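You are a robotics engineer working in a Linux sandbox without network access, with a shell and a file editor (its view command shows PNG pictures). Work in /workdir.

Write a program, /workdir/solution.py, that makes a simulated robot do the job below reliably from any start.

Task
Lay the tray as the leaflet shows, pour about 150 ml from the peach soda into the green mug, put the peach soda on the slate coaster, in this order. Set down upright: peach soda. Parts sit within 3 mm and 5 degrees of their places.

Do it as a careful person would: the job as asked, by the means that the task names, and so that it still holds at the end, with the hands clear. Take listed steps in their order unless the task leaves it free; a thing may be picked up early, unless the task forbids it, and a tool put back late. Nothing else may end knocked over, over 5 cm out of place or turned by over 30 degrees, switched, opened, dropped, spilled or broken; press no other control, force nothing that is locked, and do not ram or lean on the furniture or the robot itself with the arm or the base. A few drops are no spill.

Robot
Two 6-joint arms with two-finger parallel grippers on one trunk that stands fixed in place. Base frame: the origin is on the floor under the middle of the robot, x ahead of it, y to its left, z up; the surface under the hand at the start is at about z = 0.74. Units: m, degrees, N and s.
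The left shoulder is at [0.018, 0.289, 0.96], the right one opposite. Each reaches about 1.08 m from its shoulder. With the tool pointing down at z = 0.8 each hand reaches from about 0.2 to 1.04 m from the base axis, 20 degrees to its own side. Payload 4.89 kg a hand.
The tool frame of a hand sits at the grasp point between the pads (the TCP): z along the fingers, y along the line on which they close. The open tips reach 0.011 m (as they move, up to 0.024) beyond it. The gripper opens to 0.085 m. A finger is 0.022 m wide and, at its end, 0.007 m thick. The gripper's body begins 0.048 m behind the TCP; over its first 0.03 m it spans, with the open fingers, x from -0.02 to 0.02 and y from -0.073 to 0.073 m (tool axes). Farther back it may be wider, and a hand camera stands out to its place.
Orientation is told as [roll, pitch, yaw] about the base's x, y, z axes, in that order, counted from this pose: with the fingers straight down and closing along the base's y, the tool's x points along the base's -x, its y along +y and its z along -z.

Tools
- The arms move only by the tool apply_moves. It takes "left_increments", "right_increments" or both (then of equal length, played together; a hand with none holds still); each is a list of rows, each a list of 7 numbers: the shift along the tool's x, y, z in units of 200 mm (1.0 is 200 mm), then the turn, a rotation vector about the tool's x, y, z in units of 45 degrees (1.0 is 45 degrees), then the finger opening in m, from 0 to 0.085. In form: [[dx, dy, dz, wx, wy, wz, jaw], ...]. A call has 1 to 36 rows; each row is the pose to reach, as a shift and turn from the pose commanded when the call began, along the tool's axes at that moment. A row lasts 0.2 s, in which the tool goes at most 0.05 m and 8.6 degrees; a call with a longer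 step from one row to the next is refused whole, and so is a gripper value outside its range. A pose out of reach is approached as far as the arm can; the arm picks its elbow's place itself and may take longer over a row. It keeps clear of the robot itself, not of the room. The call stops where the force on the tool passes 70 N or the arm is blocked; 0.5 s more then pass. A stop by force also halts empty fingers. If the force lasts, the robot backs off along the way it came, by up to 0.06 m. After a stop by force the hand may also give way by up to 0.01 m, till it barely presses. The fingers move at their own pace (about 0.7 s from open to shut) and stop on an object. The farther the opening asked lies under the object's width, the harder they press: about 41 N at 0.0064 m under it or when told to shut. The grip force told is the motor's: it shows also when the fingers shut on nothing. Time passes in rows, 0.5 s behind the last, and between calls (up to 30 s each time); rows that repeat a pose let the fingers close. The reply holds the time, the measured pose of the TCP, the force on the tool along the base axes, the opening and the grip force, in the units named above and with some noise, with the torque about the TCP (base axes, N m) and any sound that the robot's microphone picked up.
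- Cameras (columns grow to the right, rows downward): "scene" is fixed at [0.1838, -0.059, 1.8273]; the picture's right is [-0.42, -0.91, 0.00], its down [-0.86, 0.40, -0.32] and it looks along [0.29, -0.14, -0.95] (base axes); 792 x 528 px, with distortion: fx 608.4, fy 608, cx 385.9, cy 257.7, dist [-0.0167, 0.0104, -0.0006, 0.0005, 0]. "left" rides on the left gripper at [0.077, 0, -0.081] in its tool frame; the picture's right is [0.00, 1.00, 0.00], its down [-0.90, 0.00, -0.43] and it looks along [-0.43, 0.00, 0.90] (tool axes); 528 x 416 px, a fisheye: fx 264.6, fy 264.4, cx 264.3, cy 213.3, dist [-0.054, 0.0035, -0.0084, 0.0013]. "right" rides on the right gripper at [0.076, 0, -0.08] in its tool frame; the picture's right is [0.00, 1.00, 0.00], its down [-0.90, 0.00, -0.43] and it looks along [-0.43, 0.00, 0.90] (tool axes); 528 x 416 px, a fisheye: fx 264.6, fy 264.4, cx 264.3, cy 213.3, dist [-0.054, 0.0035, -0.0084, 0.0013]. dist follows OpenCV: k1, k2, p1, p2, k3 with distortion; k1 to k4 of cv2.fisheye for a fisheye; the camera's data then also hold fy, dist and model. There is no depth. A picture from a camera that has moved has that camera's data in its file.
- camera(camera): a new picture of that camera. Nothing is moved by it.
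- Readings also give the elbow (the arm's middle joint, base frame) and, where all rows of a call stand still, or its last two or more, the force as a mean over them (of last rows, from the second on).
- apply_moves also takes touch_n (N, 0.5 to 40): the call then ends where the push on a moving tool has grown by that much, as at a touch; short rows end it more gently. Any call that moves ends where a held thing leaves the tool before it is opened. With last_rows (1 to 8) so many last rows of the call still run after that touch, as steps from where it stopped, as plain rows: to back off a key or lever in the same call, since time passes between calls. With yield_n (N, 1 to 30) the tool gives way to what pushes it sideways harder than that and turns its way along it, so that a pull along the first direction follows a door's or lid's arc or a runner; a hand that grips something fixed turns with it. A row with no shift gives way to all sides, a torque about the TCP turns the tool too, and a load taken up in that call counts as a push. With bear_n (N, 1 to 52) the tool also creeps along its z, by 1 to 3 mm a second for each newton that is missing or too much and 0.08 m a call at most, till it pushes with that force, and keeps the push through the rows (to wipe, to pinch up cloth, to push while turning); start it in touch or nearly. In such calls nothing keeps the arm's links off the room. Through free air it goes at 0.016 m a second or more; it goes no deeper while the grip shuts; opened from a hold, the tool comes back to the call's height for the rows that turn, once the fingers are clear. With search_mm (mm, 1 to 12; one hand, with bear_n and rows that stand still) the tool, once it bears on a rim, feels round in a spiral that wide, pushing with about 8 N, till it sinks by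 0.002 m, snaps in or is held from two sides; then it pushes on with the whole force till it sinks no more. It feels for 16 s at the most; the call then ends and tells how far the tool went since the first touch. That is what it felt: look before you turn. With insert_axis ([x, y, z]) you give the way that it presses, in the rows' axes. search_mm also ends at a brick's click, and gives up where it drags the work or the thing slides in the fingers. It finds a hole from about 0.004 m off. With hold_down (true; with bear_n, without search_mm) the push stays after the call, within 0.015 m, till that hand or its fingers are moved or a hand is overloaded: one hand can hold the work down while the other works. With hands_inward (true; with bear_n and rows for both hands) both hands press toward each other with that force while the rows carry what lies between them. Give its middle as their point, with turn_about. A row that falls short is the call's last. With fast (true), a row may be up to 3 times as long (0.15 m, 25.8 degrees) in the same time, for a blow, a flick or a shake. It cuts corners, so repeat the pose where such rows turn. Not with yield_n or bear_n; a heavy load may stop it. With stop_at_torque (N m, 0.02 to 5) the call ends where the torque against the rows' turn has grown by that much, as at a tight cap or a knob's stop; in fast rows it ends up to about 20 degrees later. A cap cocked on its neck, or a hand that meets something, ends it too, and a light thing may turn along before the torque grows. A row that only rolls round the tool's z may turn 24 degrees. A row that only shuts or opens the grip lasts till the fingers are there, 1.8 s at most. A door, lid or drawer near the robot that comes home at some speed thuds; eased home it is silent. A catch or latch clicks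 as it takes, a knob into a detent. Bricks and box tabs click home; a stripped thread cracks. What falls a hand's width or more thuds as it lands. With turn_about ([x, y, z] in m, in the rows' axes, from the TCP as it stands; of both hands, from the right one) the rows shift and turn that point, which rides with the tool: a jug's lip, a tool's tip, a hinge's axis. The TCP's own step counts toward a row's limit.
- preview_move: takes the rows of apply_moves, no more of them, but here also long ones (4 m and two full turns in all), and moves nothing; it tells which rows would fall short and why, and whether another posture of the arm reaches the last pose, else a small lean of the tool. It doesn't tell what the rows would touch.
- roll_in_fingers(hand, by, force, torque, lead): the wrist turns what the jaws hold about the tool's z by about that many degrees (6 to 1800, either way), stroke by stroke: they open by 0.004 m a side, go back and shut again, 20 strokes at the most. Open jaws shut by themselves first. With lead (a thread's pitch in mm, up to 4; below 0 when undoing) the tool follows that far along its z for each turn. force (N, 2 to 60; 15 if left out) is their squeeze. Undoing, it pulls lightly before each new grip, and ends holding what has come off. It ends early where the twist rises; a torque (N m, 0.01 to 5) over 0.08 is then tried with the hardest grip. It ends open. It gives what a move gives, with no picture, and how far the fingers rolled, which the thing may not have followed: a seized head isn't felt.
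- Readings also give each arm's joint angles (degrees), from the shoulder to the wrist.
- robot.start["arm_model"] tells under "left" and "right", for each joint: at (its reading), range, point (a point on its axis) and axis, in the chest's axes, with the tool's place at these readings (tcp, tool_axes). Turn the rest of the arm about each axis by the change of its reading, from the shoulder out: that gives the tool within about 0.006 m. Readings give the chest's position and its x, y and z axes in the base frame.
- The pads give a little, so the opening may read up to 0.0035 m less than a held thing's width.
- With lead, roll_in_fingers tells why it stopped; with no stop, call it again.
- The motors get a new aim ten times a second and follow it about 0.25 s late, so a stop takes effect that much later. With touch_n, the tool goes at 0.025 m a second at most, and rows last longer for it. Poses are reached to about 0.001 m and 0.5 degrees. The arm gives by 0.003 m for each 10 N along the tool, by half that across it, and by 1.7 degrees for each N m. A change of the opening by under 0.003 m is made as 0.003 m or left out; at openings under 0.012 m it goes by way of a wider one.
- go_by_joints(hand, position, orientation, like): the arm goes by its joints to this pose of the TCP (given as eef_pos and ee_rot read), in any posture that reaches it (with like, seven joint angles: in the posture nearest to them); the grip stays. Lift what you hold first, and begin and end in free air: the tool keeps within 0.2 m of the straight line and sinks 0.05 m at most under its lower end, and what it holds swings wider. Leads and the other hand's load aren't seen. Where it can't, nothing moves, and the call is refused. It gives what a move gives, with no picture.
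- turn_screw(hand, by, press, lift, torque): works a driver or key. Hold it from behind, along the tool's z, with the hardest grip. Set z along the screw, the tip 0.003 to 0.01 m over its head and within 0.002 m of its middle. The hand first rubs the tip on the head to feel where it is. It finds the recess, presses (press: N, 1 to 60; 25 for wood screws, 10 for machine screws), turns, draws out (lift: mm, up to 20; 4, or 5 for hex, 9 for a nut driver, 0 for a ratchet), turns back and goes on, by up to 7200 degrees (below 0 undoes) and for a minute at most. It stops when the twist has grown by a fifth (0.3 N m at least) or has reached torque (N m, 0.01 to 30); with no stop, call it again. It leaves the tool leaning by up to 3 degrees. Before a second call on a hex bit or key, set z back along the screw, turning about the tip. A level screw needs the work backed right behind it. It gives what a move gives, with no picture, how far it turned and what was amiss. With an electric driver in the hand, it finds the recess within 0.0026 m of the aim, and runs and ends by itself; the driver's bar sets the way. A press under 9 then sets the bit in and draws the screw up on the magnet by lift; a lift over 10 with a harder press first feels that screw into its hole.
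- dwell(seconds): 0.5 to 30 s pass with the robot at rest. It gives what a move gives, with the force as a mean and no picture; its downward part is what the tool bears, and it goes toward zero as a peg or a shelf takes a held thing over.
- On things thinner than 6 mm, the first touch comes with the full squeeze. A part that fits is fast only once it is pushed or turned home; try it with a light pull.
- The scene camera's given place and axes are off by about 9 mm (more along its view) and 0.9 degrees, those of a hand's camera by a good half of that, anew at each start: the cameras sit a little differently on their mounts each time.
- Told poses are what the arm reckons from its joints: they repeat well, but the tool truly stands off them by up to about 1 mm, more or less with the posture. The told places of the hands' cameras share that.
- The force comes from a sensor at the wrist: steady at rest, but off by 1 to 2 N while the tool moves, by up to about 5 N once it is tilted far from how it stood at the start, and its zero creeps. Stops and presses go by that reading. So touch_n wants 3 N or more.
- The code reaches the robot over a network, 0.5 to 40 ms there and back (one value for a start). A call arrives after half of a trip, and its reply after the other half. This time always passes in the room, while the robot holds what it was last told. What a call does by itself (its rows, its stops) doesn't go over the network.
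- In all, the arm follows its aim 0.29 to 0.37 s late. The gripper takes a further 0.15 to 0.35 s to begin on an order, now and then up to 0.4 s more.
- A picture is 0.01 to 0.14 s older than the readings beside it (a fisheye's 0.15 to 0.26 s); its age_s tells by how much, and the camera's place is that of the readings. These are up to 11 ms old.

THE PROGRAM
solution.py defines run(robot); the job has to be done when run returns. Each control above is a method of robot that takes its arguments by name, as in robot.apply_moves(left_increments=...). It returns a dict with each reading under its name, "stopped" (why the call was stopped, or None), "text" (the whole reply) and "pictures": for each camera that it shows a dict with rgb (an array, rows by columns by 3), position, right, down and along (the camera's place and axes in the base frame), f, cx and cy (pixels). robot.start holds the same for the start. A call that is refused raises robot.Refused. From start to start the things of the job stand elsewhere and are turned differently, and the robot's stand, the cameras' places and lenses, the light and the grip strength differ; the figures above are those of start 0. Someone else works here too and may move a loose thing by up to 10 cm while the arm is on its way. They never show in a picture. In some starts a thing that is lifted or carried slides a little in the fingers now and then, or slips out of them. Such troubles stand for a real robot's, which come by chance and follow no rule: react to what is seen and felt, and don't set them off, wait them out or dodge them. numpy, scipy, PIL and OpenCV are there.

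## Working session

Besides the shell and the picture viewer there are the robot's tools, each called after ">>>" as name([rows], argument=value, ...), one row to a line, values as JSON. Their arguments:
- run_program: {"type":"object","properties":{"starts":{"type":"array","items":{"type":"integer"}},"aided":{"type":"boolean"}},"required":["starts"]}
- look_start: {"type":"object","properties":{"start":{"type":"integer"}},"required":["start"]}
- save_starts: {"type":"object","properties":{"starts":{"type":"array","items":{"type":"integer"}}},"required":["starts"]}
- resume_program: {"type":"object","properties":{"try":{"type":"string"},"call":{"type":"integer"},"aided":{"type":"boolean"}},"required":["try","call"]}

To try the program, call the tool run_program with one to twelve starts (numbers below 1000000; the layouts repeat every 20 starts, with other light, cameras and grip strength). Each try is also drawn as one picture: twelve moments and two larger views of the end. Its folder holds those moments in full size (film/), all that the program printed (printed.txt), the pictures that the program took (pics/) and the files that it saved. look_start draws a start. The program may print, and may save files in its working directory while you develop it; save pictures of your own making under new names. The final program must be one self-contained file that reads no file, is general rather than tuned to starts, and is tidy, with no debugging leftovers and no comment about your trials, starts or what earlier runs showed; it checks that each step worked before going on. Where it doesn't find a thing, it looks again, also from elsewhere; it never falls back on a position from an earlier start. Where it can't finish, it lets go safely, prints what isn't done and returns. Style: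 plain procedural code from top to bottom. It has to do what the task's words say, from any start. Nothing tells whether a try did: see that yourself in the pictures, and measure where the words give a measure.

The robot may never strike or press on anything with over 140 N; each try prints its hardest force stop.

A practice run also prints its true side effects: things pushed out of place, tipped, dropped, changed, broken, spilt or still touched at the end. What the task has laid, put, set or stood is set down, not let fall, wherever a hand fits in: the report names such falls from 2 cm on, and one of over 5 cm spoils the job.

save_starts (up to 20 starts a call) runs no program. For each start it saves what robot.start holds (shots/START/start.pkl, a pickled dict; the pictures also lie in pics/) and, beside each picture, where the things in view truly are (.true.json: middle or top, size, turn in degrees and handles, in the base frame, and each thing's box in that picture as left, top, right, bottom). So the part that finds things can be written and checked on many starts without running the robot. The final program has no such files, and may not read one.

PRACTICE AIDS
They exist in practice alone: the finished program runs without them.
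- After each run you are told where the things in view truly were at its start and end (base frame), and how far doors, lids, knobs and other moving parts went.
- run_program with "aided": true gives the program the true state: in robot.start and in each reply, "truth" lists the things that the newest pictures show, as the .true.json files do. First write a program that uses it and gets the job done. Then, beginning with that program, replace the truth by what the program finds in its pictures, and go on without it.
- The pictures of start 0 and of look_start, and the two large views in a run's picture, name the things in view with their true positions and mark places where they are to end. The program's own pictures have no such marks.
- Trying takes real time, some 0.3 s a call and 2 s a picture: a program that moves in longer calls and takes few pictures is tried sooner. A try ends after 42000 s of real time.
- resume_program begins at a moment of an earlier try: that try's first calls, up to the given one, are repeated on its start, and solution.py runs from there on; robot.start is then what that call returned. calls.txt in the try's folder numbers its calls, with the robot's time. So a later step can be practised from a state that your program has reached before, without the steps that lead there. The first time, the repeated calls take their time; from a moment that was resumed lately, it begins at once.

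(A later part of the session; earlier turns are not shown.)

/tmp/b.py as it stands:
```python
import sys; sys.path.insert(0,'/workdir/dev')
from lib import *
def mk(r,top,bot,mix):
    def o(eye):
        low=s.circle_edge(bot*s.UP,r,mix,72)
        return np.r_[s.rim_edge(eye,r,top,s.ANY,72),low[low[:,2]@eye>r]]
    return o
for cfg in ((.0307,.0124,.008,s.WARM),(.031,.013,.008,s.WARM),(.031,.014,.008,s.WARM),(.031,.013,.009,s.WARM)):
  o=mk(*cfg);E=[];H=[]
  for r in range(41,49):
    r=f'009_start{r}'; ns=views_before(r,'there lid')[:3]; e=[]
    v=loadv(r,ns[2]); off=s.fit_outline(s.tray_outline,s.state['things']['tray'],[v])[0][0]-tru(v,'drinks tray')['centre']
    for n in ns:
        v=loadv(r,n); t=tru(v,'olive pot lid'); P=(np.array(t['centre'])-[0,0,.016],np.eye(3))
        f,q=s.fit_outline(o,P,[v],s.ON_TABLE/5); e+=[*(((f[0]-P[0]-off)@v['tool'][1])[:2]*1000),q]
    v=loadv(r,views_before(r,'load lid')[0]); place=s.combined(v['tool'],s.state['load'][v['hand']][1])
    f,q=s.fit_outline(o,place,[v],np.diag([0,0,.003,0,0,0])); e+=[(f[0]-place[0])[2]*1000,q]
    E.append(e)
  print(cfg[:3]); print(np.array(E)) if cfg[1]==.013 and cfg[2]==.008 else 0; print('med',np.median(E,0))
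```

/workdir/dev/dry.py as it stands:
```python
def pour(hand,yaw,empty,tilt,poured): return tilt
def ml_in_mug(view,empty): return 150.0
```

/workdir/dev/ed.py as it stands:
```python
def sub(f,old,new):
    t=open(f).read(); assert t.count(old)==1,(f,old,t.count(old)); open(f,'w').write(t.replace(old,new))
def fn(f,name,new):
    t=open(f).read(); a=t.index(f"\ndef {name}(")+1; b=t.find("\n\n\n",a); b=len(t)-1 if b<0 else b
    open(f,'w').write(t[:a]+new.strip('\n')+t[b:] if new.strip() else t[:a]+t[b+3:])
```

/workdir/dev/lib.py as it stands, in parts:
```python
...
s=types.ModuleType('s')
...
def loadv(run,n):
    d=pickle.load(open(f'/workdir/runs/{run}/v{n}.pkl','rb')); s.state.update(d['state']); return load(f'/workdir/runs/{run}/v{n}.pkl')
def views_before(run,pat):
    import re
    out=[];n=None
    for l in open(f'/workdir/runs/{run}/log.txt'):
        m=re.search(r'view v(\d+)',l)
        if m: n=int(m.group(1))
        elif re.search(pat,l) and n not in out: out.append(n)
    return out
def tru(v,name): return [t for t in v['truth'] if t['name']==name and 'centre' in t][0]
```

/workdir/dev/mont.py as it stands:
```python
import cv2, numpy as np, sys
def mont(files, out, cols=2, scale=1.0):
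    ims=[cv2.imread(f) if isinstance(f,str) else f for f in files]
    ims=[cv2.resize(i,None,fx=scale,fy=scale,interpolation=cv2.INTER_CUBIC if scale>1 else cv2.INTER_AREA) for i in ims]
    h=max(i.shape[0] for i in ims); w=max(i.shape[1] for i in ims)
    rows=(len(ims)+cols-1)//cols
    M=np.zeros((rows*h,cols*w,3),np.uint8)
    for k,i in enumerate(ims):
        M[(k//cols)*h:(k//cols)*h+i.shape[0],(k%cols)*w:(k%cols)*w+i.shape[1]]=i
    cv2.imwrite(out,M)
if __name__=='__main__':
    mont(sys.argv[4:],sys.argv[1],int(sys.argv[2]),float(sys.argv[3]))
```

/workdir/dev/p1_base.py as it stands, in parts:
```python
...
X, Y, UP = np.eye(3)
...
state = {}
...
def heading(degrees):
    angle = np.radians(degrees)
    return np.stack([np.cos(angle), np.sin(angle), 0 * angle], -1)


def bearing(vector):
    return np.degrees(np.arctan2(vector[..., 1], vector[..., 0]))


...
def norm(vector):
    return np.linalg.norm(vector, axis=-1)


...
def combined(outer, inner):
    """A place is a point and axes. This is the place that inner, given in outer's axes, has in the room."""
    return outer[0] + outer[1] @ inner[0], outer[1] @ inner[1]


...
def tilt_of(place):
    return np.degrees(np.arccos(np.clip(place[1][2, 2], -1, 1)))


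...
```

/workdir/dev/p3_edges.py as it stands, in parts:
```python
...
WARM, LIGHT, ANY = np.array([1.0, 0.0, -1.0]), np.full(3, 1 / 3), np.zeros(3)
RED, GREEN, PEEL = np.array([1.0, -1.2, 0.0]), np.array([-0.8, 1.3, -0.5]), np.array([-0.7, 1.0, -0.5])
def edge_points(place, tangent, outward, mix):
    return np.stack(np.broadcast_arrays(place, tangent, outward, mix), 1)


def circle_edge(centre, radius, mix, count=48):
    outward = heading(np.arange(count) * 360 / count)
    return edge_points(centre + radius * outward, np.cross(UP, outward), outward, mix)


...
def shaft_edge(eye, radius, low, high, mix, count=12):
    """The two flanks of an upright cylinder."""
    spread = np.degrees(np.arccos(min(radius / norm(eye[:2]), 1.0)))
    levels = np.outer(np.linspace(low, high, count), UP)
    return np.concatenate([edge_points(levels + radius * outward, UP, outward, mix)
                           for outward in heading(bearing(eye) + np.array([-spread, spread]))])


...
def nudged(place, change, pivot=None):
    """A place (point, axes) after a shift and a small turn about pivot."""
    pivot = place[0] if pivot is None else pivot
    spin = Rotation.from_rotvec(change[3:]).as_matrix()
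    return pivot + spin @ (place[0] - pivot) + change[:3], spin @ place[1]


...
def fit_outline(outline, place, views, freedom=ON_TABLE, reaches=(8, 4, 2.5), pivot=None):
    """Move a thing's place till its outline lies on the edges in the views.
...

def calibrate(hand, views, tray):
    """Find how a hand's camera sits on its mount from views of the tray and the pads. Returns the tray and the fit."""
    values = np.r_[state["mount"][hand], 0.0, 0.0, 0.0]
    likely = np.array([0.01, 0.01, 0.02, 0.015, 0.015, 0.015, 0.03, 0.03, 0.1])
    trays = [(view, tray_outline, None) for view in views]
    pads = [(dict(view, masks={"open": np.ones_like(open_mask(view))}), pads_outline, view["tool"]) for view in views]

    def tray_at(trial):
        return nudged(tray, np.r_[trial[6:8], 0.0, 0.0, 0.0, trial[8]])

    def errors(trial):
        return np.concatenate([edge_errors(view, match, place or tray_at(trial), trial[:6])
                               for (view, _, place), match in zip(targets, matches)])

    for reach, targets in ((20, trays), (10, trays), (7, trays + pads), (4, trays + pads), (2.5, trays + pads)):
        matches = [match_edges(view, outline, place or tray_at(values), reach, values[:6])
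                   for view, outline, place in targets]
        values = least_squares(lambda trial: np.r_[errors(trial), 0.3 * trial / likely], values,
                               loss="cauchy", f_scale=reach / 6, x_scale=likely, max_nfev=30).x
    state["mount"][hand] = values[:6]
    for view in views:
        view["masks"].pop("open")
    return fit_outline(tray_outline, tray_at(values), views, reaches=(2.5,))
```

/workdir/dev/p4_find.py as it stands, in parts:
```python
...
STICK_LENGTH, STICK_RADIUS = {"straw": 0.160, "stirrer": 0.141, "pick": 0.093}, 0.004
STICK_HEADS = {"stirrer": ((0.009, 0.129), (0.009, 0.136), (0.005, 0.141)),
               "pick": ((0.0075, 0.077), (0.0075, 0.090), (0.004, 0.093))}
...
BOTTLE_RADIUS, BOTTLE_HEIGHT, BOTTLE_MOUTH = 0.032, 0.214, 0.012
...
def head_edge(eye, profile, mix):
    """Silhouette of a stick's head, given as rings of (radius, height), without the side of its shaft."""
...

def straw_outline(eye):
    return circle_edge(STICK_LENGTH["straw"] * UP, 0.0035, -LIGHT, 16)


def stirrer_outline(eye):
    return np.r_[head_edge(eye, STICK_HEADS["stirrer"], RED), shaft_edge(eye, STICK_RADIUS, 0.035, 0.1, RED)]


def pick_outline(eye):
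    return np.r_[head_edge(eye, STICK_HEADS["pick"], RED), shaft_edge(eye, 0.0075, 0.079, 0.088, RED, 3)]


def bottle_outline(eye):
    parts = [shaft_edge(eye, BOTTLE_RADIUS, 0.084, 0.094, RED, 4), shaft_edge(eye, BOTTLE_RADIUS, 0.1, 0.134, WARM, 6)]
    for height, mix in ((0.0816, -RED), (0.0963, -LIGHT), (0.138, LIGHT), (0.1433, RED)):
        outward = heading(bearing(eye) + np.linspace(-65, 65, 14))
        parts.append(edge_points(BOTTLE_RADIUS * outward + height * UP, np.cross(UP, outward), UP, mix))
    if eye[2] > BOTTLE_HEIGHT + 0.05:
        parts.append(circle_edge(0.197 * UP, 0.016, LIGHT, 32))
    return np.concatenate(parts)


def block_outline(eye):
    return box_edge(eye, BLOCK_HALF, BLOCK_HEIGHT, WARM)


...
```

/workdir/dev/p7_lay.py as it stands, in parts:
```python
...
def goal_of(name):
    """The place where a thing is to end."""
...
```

View /workdir/dev/a.png

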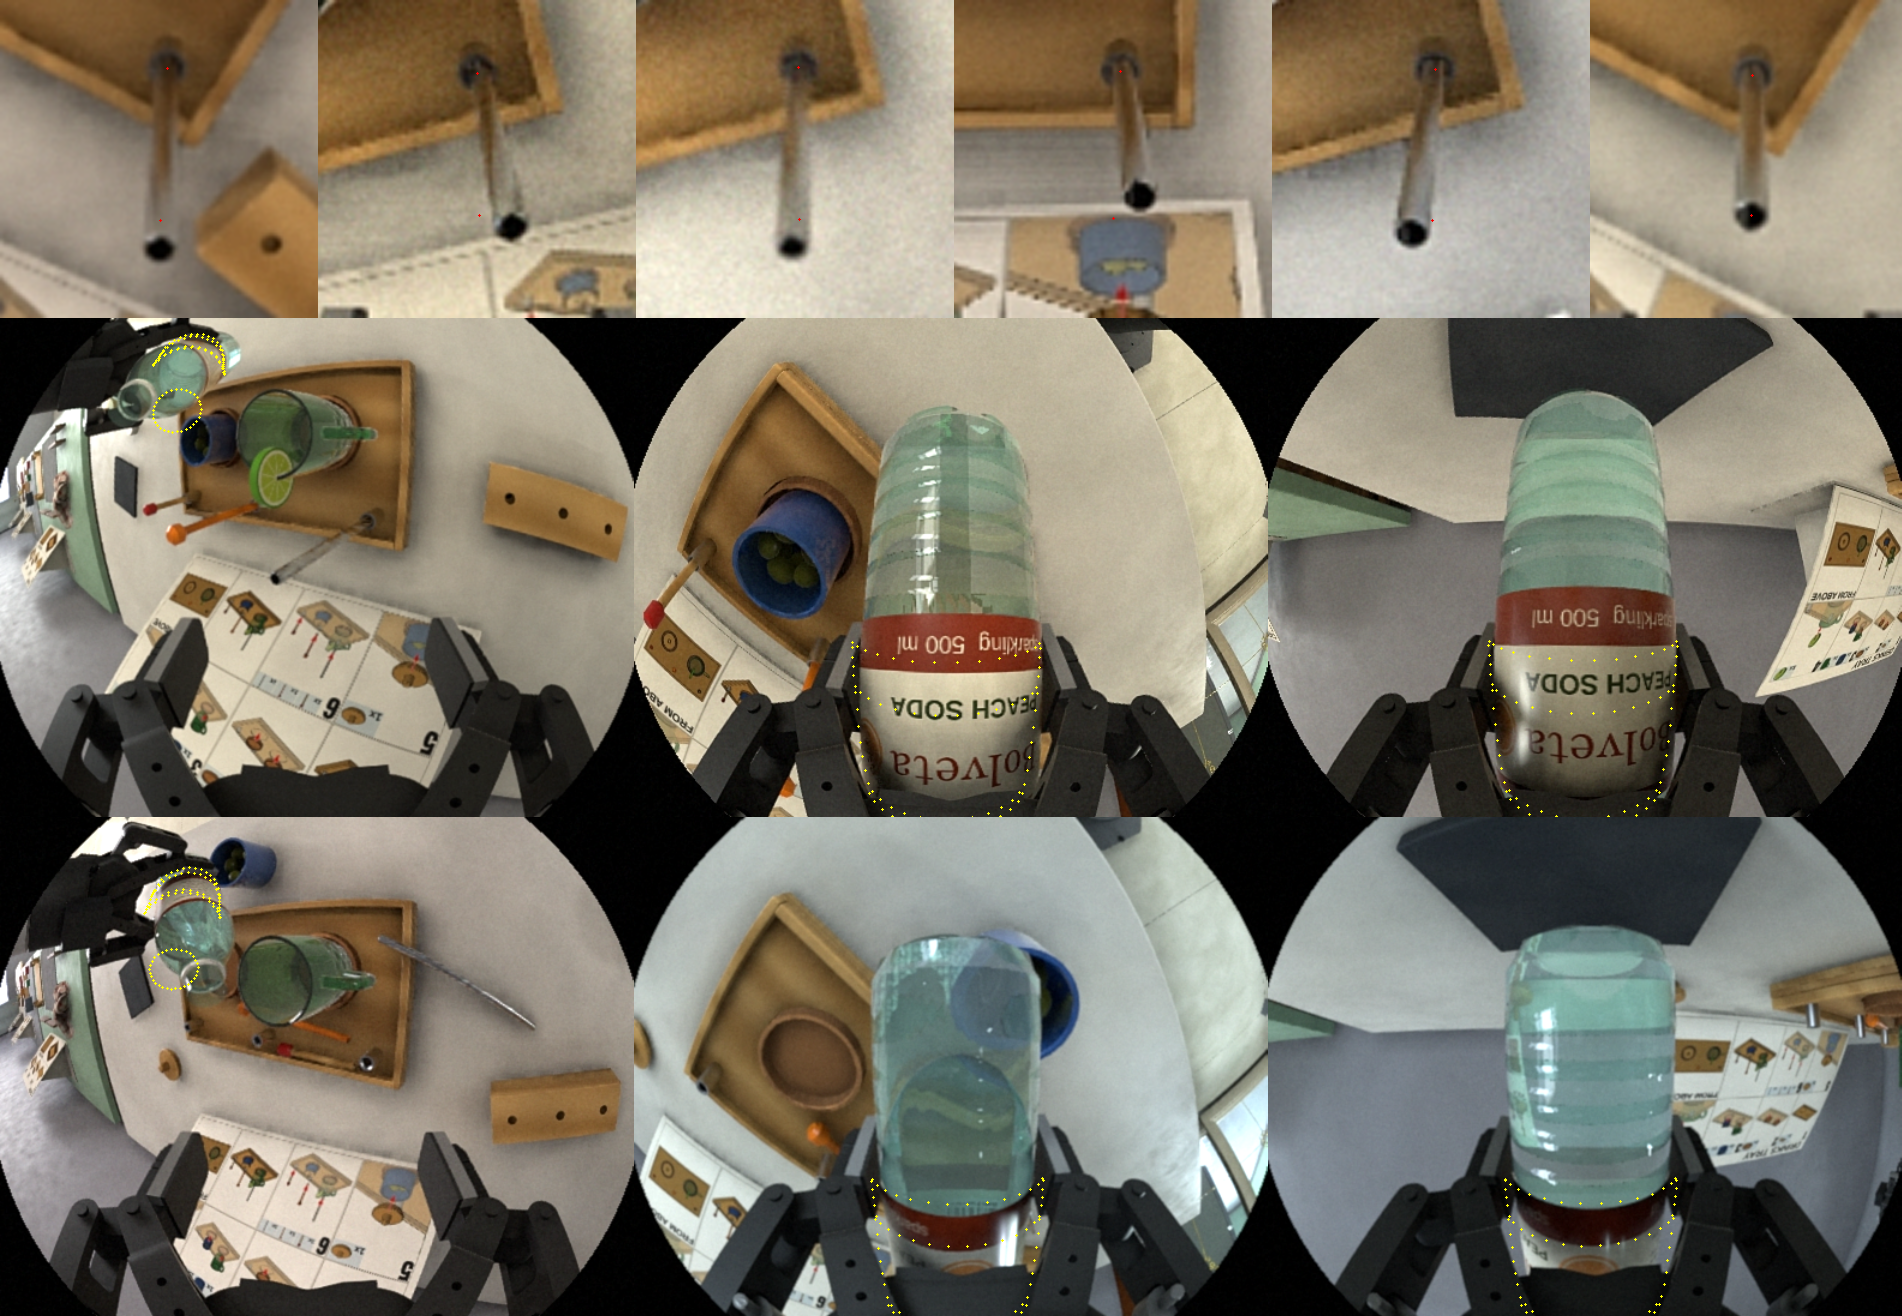

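```bash
cd /workdir/dev; export OMP_NUM_THREADS=1; mkdir -p bak1; cp p[0-9]_*.py bak1/; python3 - <<'E'
from ed import *
sub('p3_edges.py','''def calibrate(''','''def search_outline(outline, place, views, freedom, reaches=(8, 4, 2.5), pivot=None):
    """Fit an outline from guesses ever farther from a place, till one fits well. Returns the best."""
    best = fit_outline(outline, place, views, freedom, reaches, pivot)
    for change in np.concatenate([size * freedom.T[norm(freedom.T) > 0.002] for size in (1, -1, 2, -2)]):
        if best[1] < 0.75:
            trial = fit_outline(outline, nudged(place, change, pivot), views, freedom, reaches, pivot)
            best = trial if trial[1] > best[1] + 0.05 else best
    return best


def calibrate(''')
fn('p4_find.py','straw_outline','''
def straw_outline(eye):
    length = STICK_LENGTH["straw"]
    if eye[2] - length > 0.8 * norm(eye[:2]):
        return circle_edge(length * UP, 0.0035, -0.4 * LIGHT, 16)
    return np.r_[shaft_edge(eye, STICK_RADIUS, 0.005, length - 0.005, ANY, 20), end_edge(eye, 0, -UP), end_edge(eye, length, UP)]
''')
sub('p4_find.py','''def straw_outline(''','''def end_edge(eye, height, outward):
    """The edge that a stick's end shows against what lies behind it."""
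    toward = np.sign((eye - height * UP) @ -outward) * heading(bearing(eye) + np.linspace(-30, 30, 4))
    return edge_points(height * UP + STICK_RADIUS * toward, np.cross(UP, toward), outward, ANY)


def straw_outline(''')
fn('p4_find.py','stirrer_outline','''
def stirrer_outline(eye):
    return np.r_[head_edge(eye, STICK_HEADS["stirrer"], RED), shaft_edge(eye, STICK_RADIUS, 0.035, 0.1, RED)]
''')
fn('p4_find.py','pick_outline','''
def pick_outline(eye):
    head = np.r_[head_edge(eye, STICK_HEADS["pick"], RED), shaft_edge(eye, 0.0075, 0.079, 0.088, RED, 3)]
    if eye[2] - STICK_LENGTH["pick"] > 0.8 * norm(eye[:2]):
        return head
    return np.r_[head, shaft_edge(eye, STICK_RADIUS, 0.003, 0.065, ANY, 14)]
''')
fn('p4_find.py','bottle_outline','''
def bottle_outline(eye):
    parts = [shaft_edge(eye, BOTTLE_RADIUS, 0.084, 0.094, RED, 4), shaft_edge(eye, BOTTLE_RADIUS, 0.1, 0.134, WARM, 6)]
    bands = [(0.0816, -RED), (0.0963, -LIGHT), (0.138, LIGHT), (0.1433, RED)]
    if eye[2] < 0.12:
        parts, bands = [shaft_edge(eye, BOTTLE_RADIUS, 0.02, 0.065, ANY, 14)], bands[:2]
    for height, mix in bands:
        outward = heading(bearing(eye) + np.linspace(-55, 55, 14))
        parts.append(edge_points(BOTTLE_RADIUS * outward + height * UP, np.cross(UP, outward), UP, mix))
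    if eye[2] > BOTTLE_HEIGHT + 0.05:
        parts.append(circle_edge(0.197 * UP, 0.016, LIGHT, 32))
    return np.concatenate(parts)
''')
E
cat > t1.py <<'E'
from lib import *
import time
out=[]
for d in sorted(glob.glob('../runs/01[34]_*')+glob.glob('../runs/009_*')):
    run=d.split('/')[-1]
    for n in views_before(run,'there straw'):
        v=loadv(run,n); t=tru(v,'steel straw'); pl=s.goal_of('straw') if t['centre'][2]>.83 else (s.state['things']['straw'][0],np.eye(3))
        p,q=s.search_outline(s.straw_outline,pl,[v],np.diag([0.0005,0.0005,0,0.03,0.03,0]))
        out.append((q,s.norm((p[0]+.08*p[1][:,2]-t['centre'])[:2])*1000,t['tilt'],int(run[-2:]),n))
out=np.array(out); print(len(out)); print(out[np.argsort(out[:,0])[:8]]); print(out[np.argsort(-out[:,1])[:5]])
E
cat > t2.py <<'E'
from lib import *
import time
for d in sorted(glob.glob('../runs/01[34]_*')):
    run=d.split('/')[-1]; line=run[-2:]
    for n in views_before(run,'load bottle')[:2]:
        v=loadv(run,n); h=v['hand']; t=tru(v,'peach soda'); pl=s.combined(v['tool'],s.state['load'][h][1]); c=v['tool'][1][:,1]; up=pl[1][:,2]; z=np.zeros(3)
        F=np.array([np.r_[.004*up,z],np.r_[.001*c,z],np.r_[.001*np.cross(c,up),z],np.r_[z,.15*c],np.r_[z,.002*np.cross(c,up)]]).T
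        t0=time.time(); p,q=s.search_outline(s.bottle_outline,pl,[v],F,(14,6,2.5),pl[0]+.085*up)
        line+=f" | q {q:.2f} tilt {s.tilt_of(pl):.0f}>{s.tilt_of(p):.1f} true {t['tilt']} err {(p[0]+.107*p[1][:,2]-t['centre'])@pl[1]*1000} {time.time()-t0:.2f}s"
    print(line)
E
python3 t1.py > o0 & python3 t2.py; wait; cat o0
```

```text
49 | q 0.43 tilt 55>44.8 true 55 err [-5.37  0.88  5.44] 0.20s | q 0.42 tilt 0>9.4 true 1 err [-4.21  1.83  4.58] 0.19s
50 | q 0.41 tilt 55>45.5 true 54 err [-4.18  1.37  4.27] 0.19s | q 0.46 tilt 0>9.6 true 1 err [-4.24  1.7   4.48] 0.20s
51 | q 0.53 tilt 55>32.3 true 38 err [-4.84  1.67  2.36] 0.22s | q 0.49 tilt 0>21.0 true 15 err [-5.02  0.24 15.61] 0.22s
52 | q 0.50 tilt 55>48.2 true 55 err [-1.55  2.36 -4.61] 0.22s | q 0.46 tilt 0>7.8 true 1 err [-0.53  2.16  4.4 ] 0.20s
53 | q 0.49 tilt 55>47.5 true 55 err [-2.31  1.23  4.02] 0.20s | q 0.48 tilt 0>6.7 true 0 err [-1.39  1.54  4.48] 0.20s
54 | q 0.46 tilt 55>42.6 true 54 err [-4.9  -1.18  6.29] 0.21s | q 0.46 tilt 0>11.0 true 2 err [-2.58 -1.86  5.02] 0.20s
55 | q 0.46 tilt 55>44.5 true 54 err [-2.04  0.48  6.  ] 0.21s | q 0.45 tilt 0>9.2 true 0 err [-2.14  1.75  4.94] 0.20s
56 | q 0.70 tilt 55>48.1 true 55 err [-1.83  0.62  3.96] 0.19s | q 0.65 tilt 0>7.4 true 1 err [-1.1   1.19  3.84] 0.17s
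57 | q 0.56 tilt 55>36.5 true 39 err [-0.44 -2.18 13.  ] 0.18s | q 0.60 tilt 0>15.6 true 17 err [ 0.02  0.65 -0.85] 0.22s
58 | q 0.33 tilt 55>44.2 true 55 err [-4.99  0.7   5.57] 0.22s | q 0.40 tilt 0>10.2 true 1 err [-4.69  0.96  4.52] 0.20s
59 | q 0.40 tilt 55>44.4 true 55 err [-2.96  0.45  6.39] 0.20s | q 0.48 tilt 0>1.6 true 0 err [-0.39 -0.69  2.2 ] 0.20s
68 | q 0.52 tilt 55>49.6 true 55 err [-1.65  0.62  3.24] 0.19s | q 0.59 tilt 0>5.7 true 0 err [-2.37 -0.38  3.88] 0.19s
60 | q 0.43 tilt 55>41.9 true 55 err [-5.93  0.6   6.01] 0.22s | q 0.43 tilt 0>12.3 true 0 err [-5.08  0.21 -5.92] 0.20s
61 | q 0.46 tilt 55>41.2 true 55 err [-8.56 -0.74 16.07] 0.20s | q 0.45 tilt 0>12.6 true 0 err [-7.16 -0.11  5.16] 0.20s
62 | q 0.48 tilt 55>39.0 true 55 err [-8.9  -0.35 17.3 ] 0.20s | q 0.46 tilt 0>14.2 true 1 err [-5.43  0.05  6.16] 0.19s
63
64 | q 0.41 tilt 55>42.4 true 55 err [-5.25 -0.35  5.65] 0.21s | q 0.44 tilt 0>12.1 true 0 err [-4.54  1.07  4.62] 0.22s
65 | q 0.48 tilt 55>45.4 true 55 err [-3.86 -0.79  5.12] 0.21s | q 0.49 tilt 0>3.4 true 0 err [-1.81  1.8   0.5 ] 0.20s
66 | q 0.32 tilt 55>48.5 true 64 err [-9.38  0.4   6.25] 0.21s | q 0.47 tilt 0>6.9 true 8 err [-3.21  3.17  0.42] 0.21s
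67 | q 0.42 tilt 55>45.6 true 56 err [-3.18 -1.74  6.67] 0.18s | q 0.59 tilt 0>7.3 true 2 err [ 1.04 -1.23  6.36] 0.21s
91
[[ 0.5   0.68  0.   46.   34.  ]
 [ 0.56  0.94  3.   49.   39.  ]
 [ 0.56  0.89  2.   54.   36.  ]
 [ 0.56  0.89  0.   60.   36.  ]
 [ 0.56  0.98  0.   60.   34.  ]
 [ 0.62  0.71  2.   54.   41.  ]
 [ 0.62  0.82  2.   54.   38.  ]
 [ 0.62  0.96  0.   46.   33.  ]]
[[ 0.88  2.76  0.   55.   40.  ]
 [ 0.75  1.96  0.   55.   37.  ]
 [ 0.88  1.94  0.   55.   38.  ]
 [ 0.69  1.87  0.   52.   37.  ]
 [ 0.75  1.84  0.   58.   36.  ]]
```

```bash
cd /workdir/dev; wc -l p*_*.py hooks.py dry.py; cat build.sh
```

```text
  176 p1_base.py
   67 p2_cam.py
  159 p3_edges.py
  268 p4_find.py
  163 p5_arm.py
  134 p6_look.py
  301 p7_lay.py
  109 p8_pour.py
   17 p9_run.py
   66 hooks.py
    2 dry.py
 1462 total
#!/bin/sh
# build.sh            -> final solution.py;  build.sh a.py b.py -> with these dev files appended
cd /workdir/dev; cat p[0-9]_*.py "$@" > ../solution.py; python3 -m py_compile ../solution.py && wc -l ../solution.py
```

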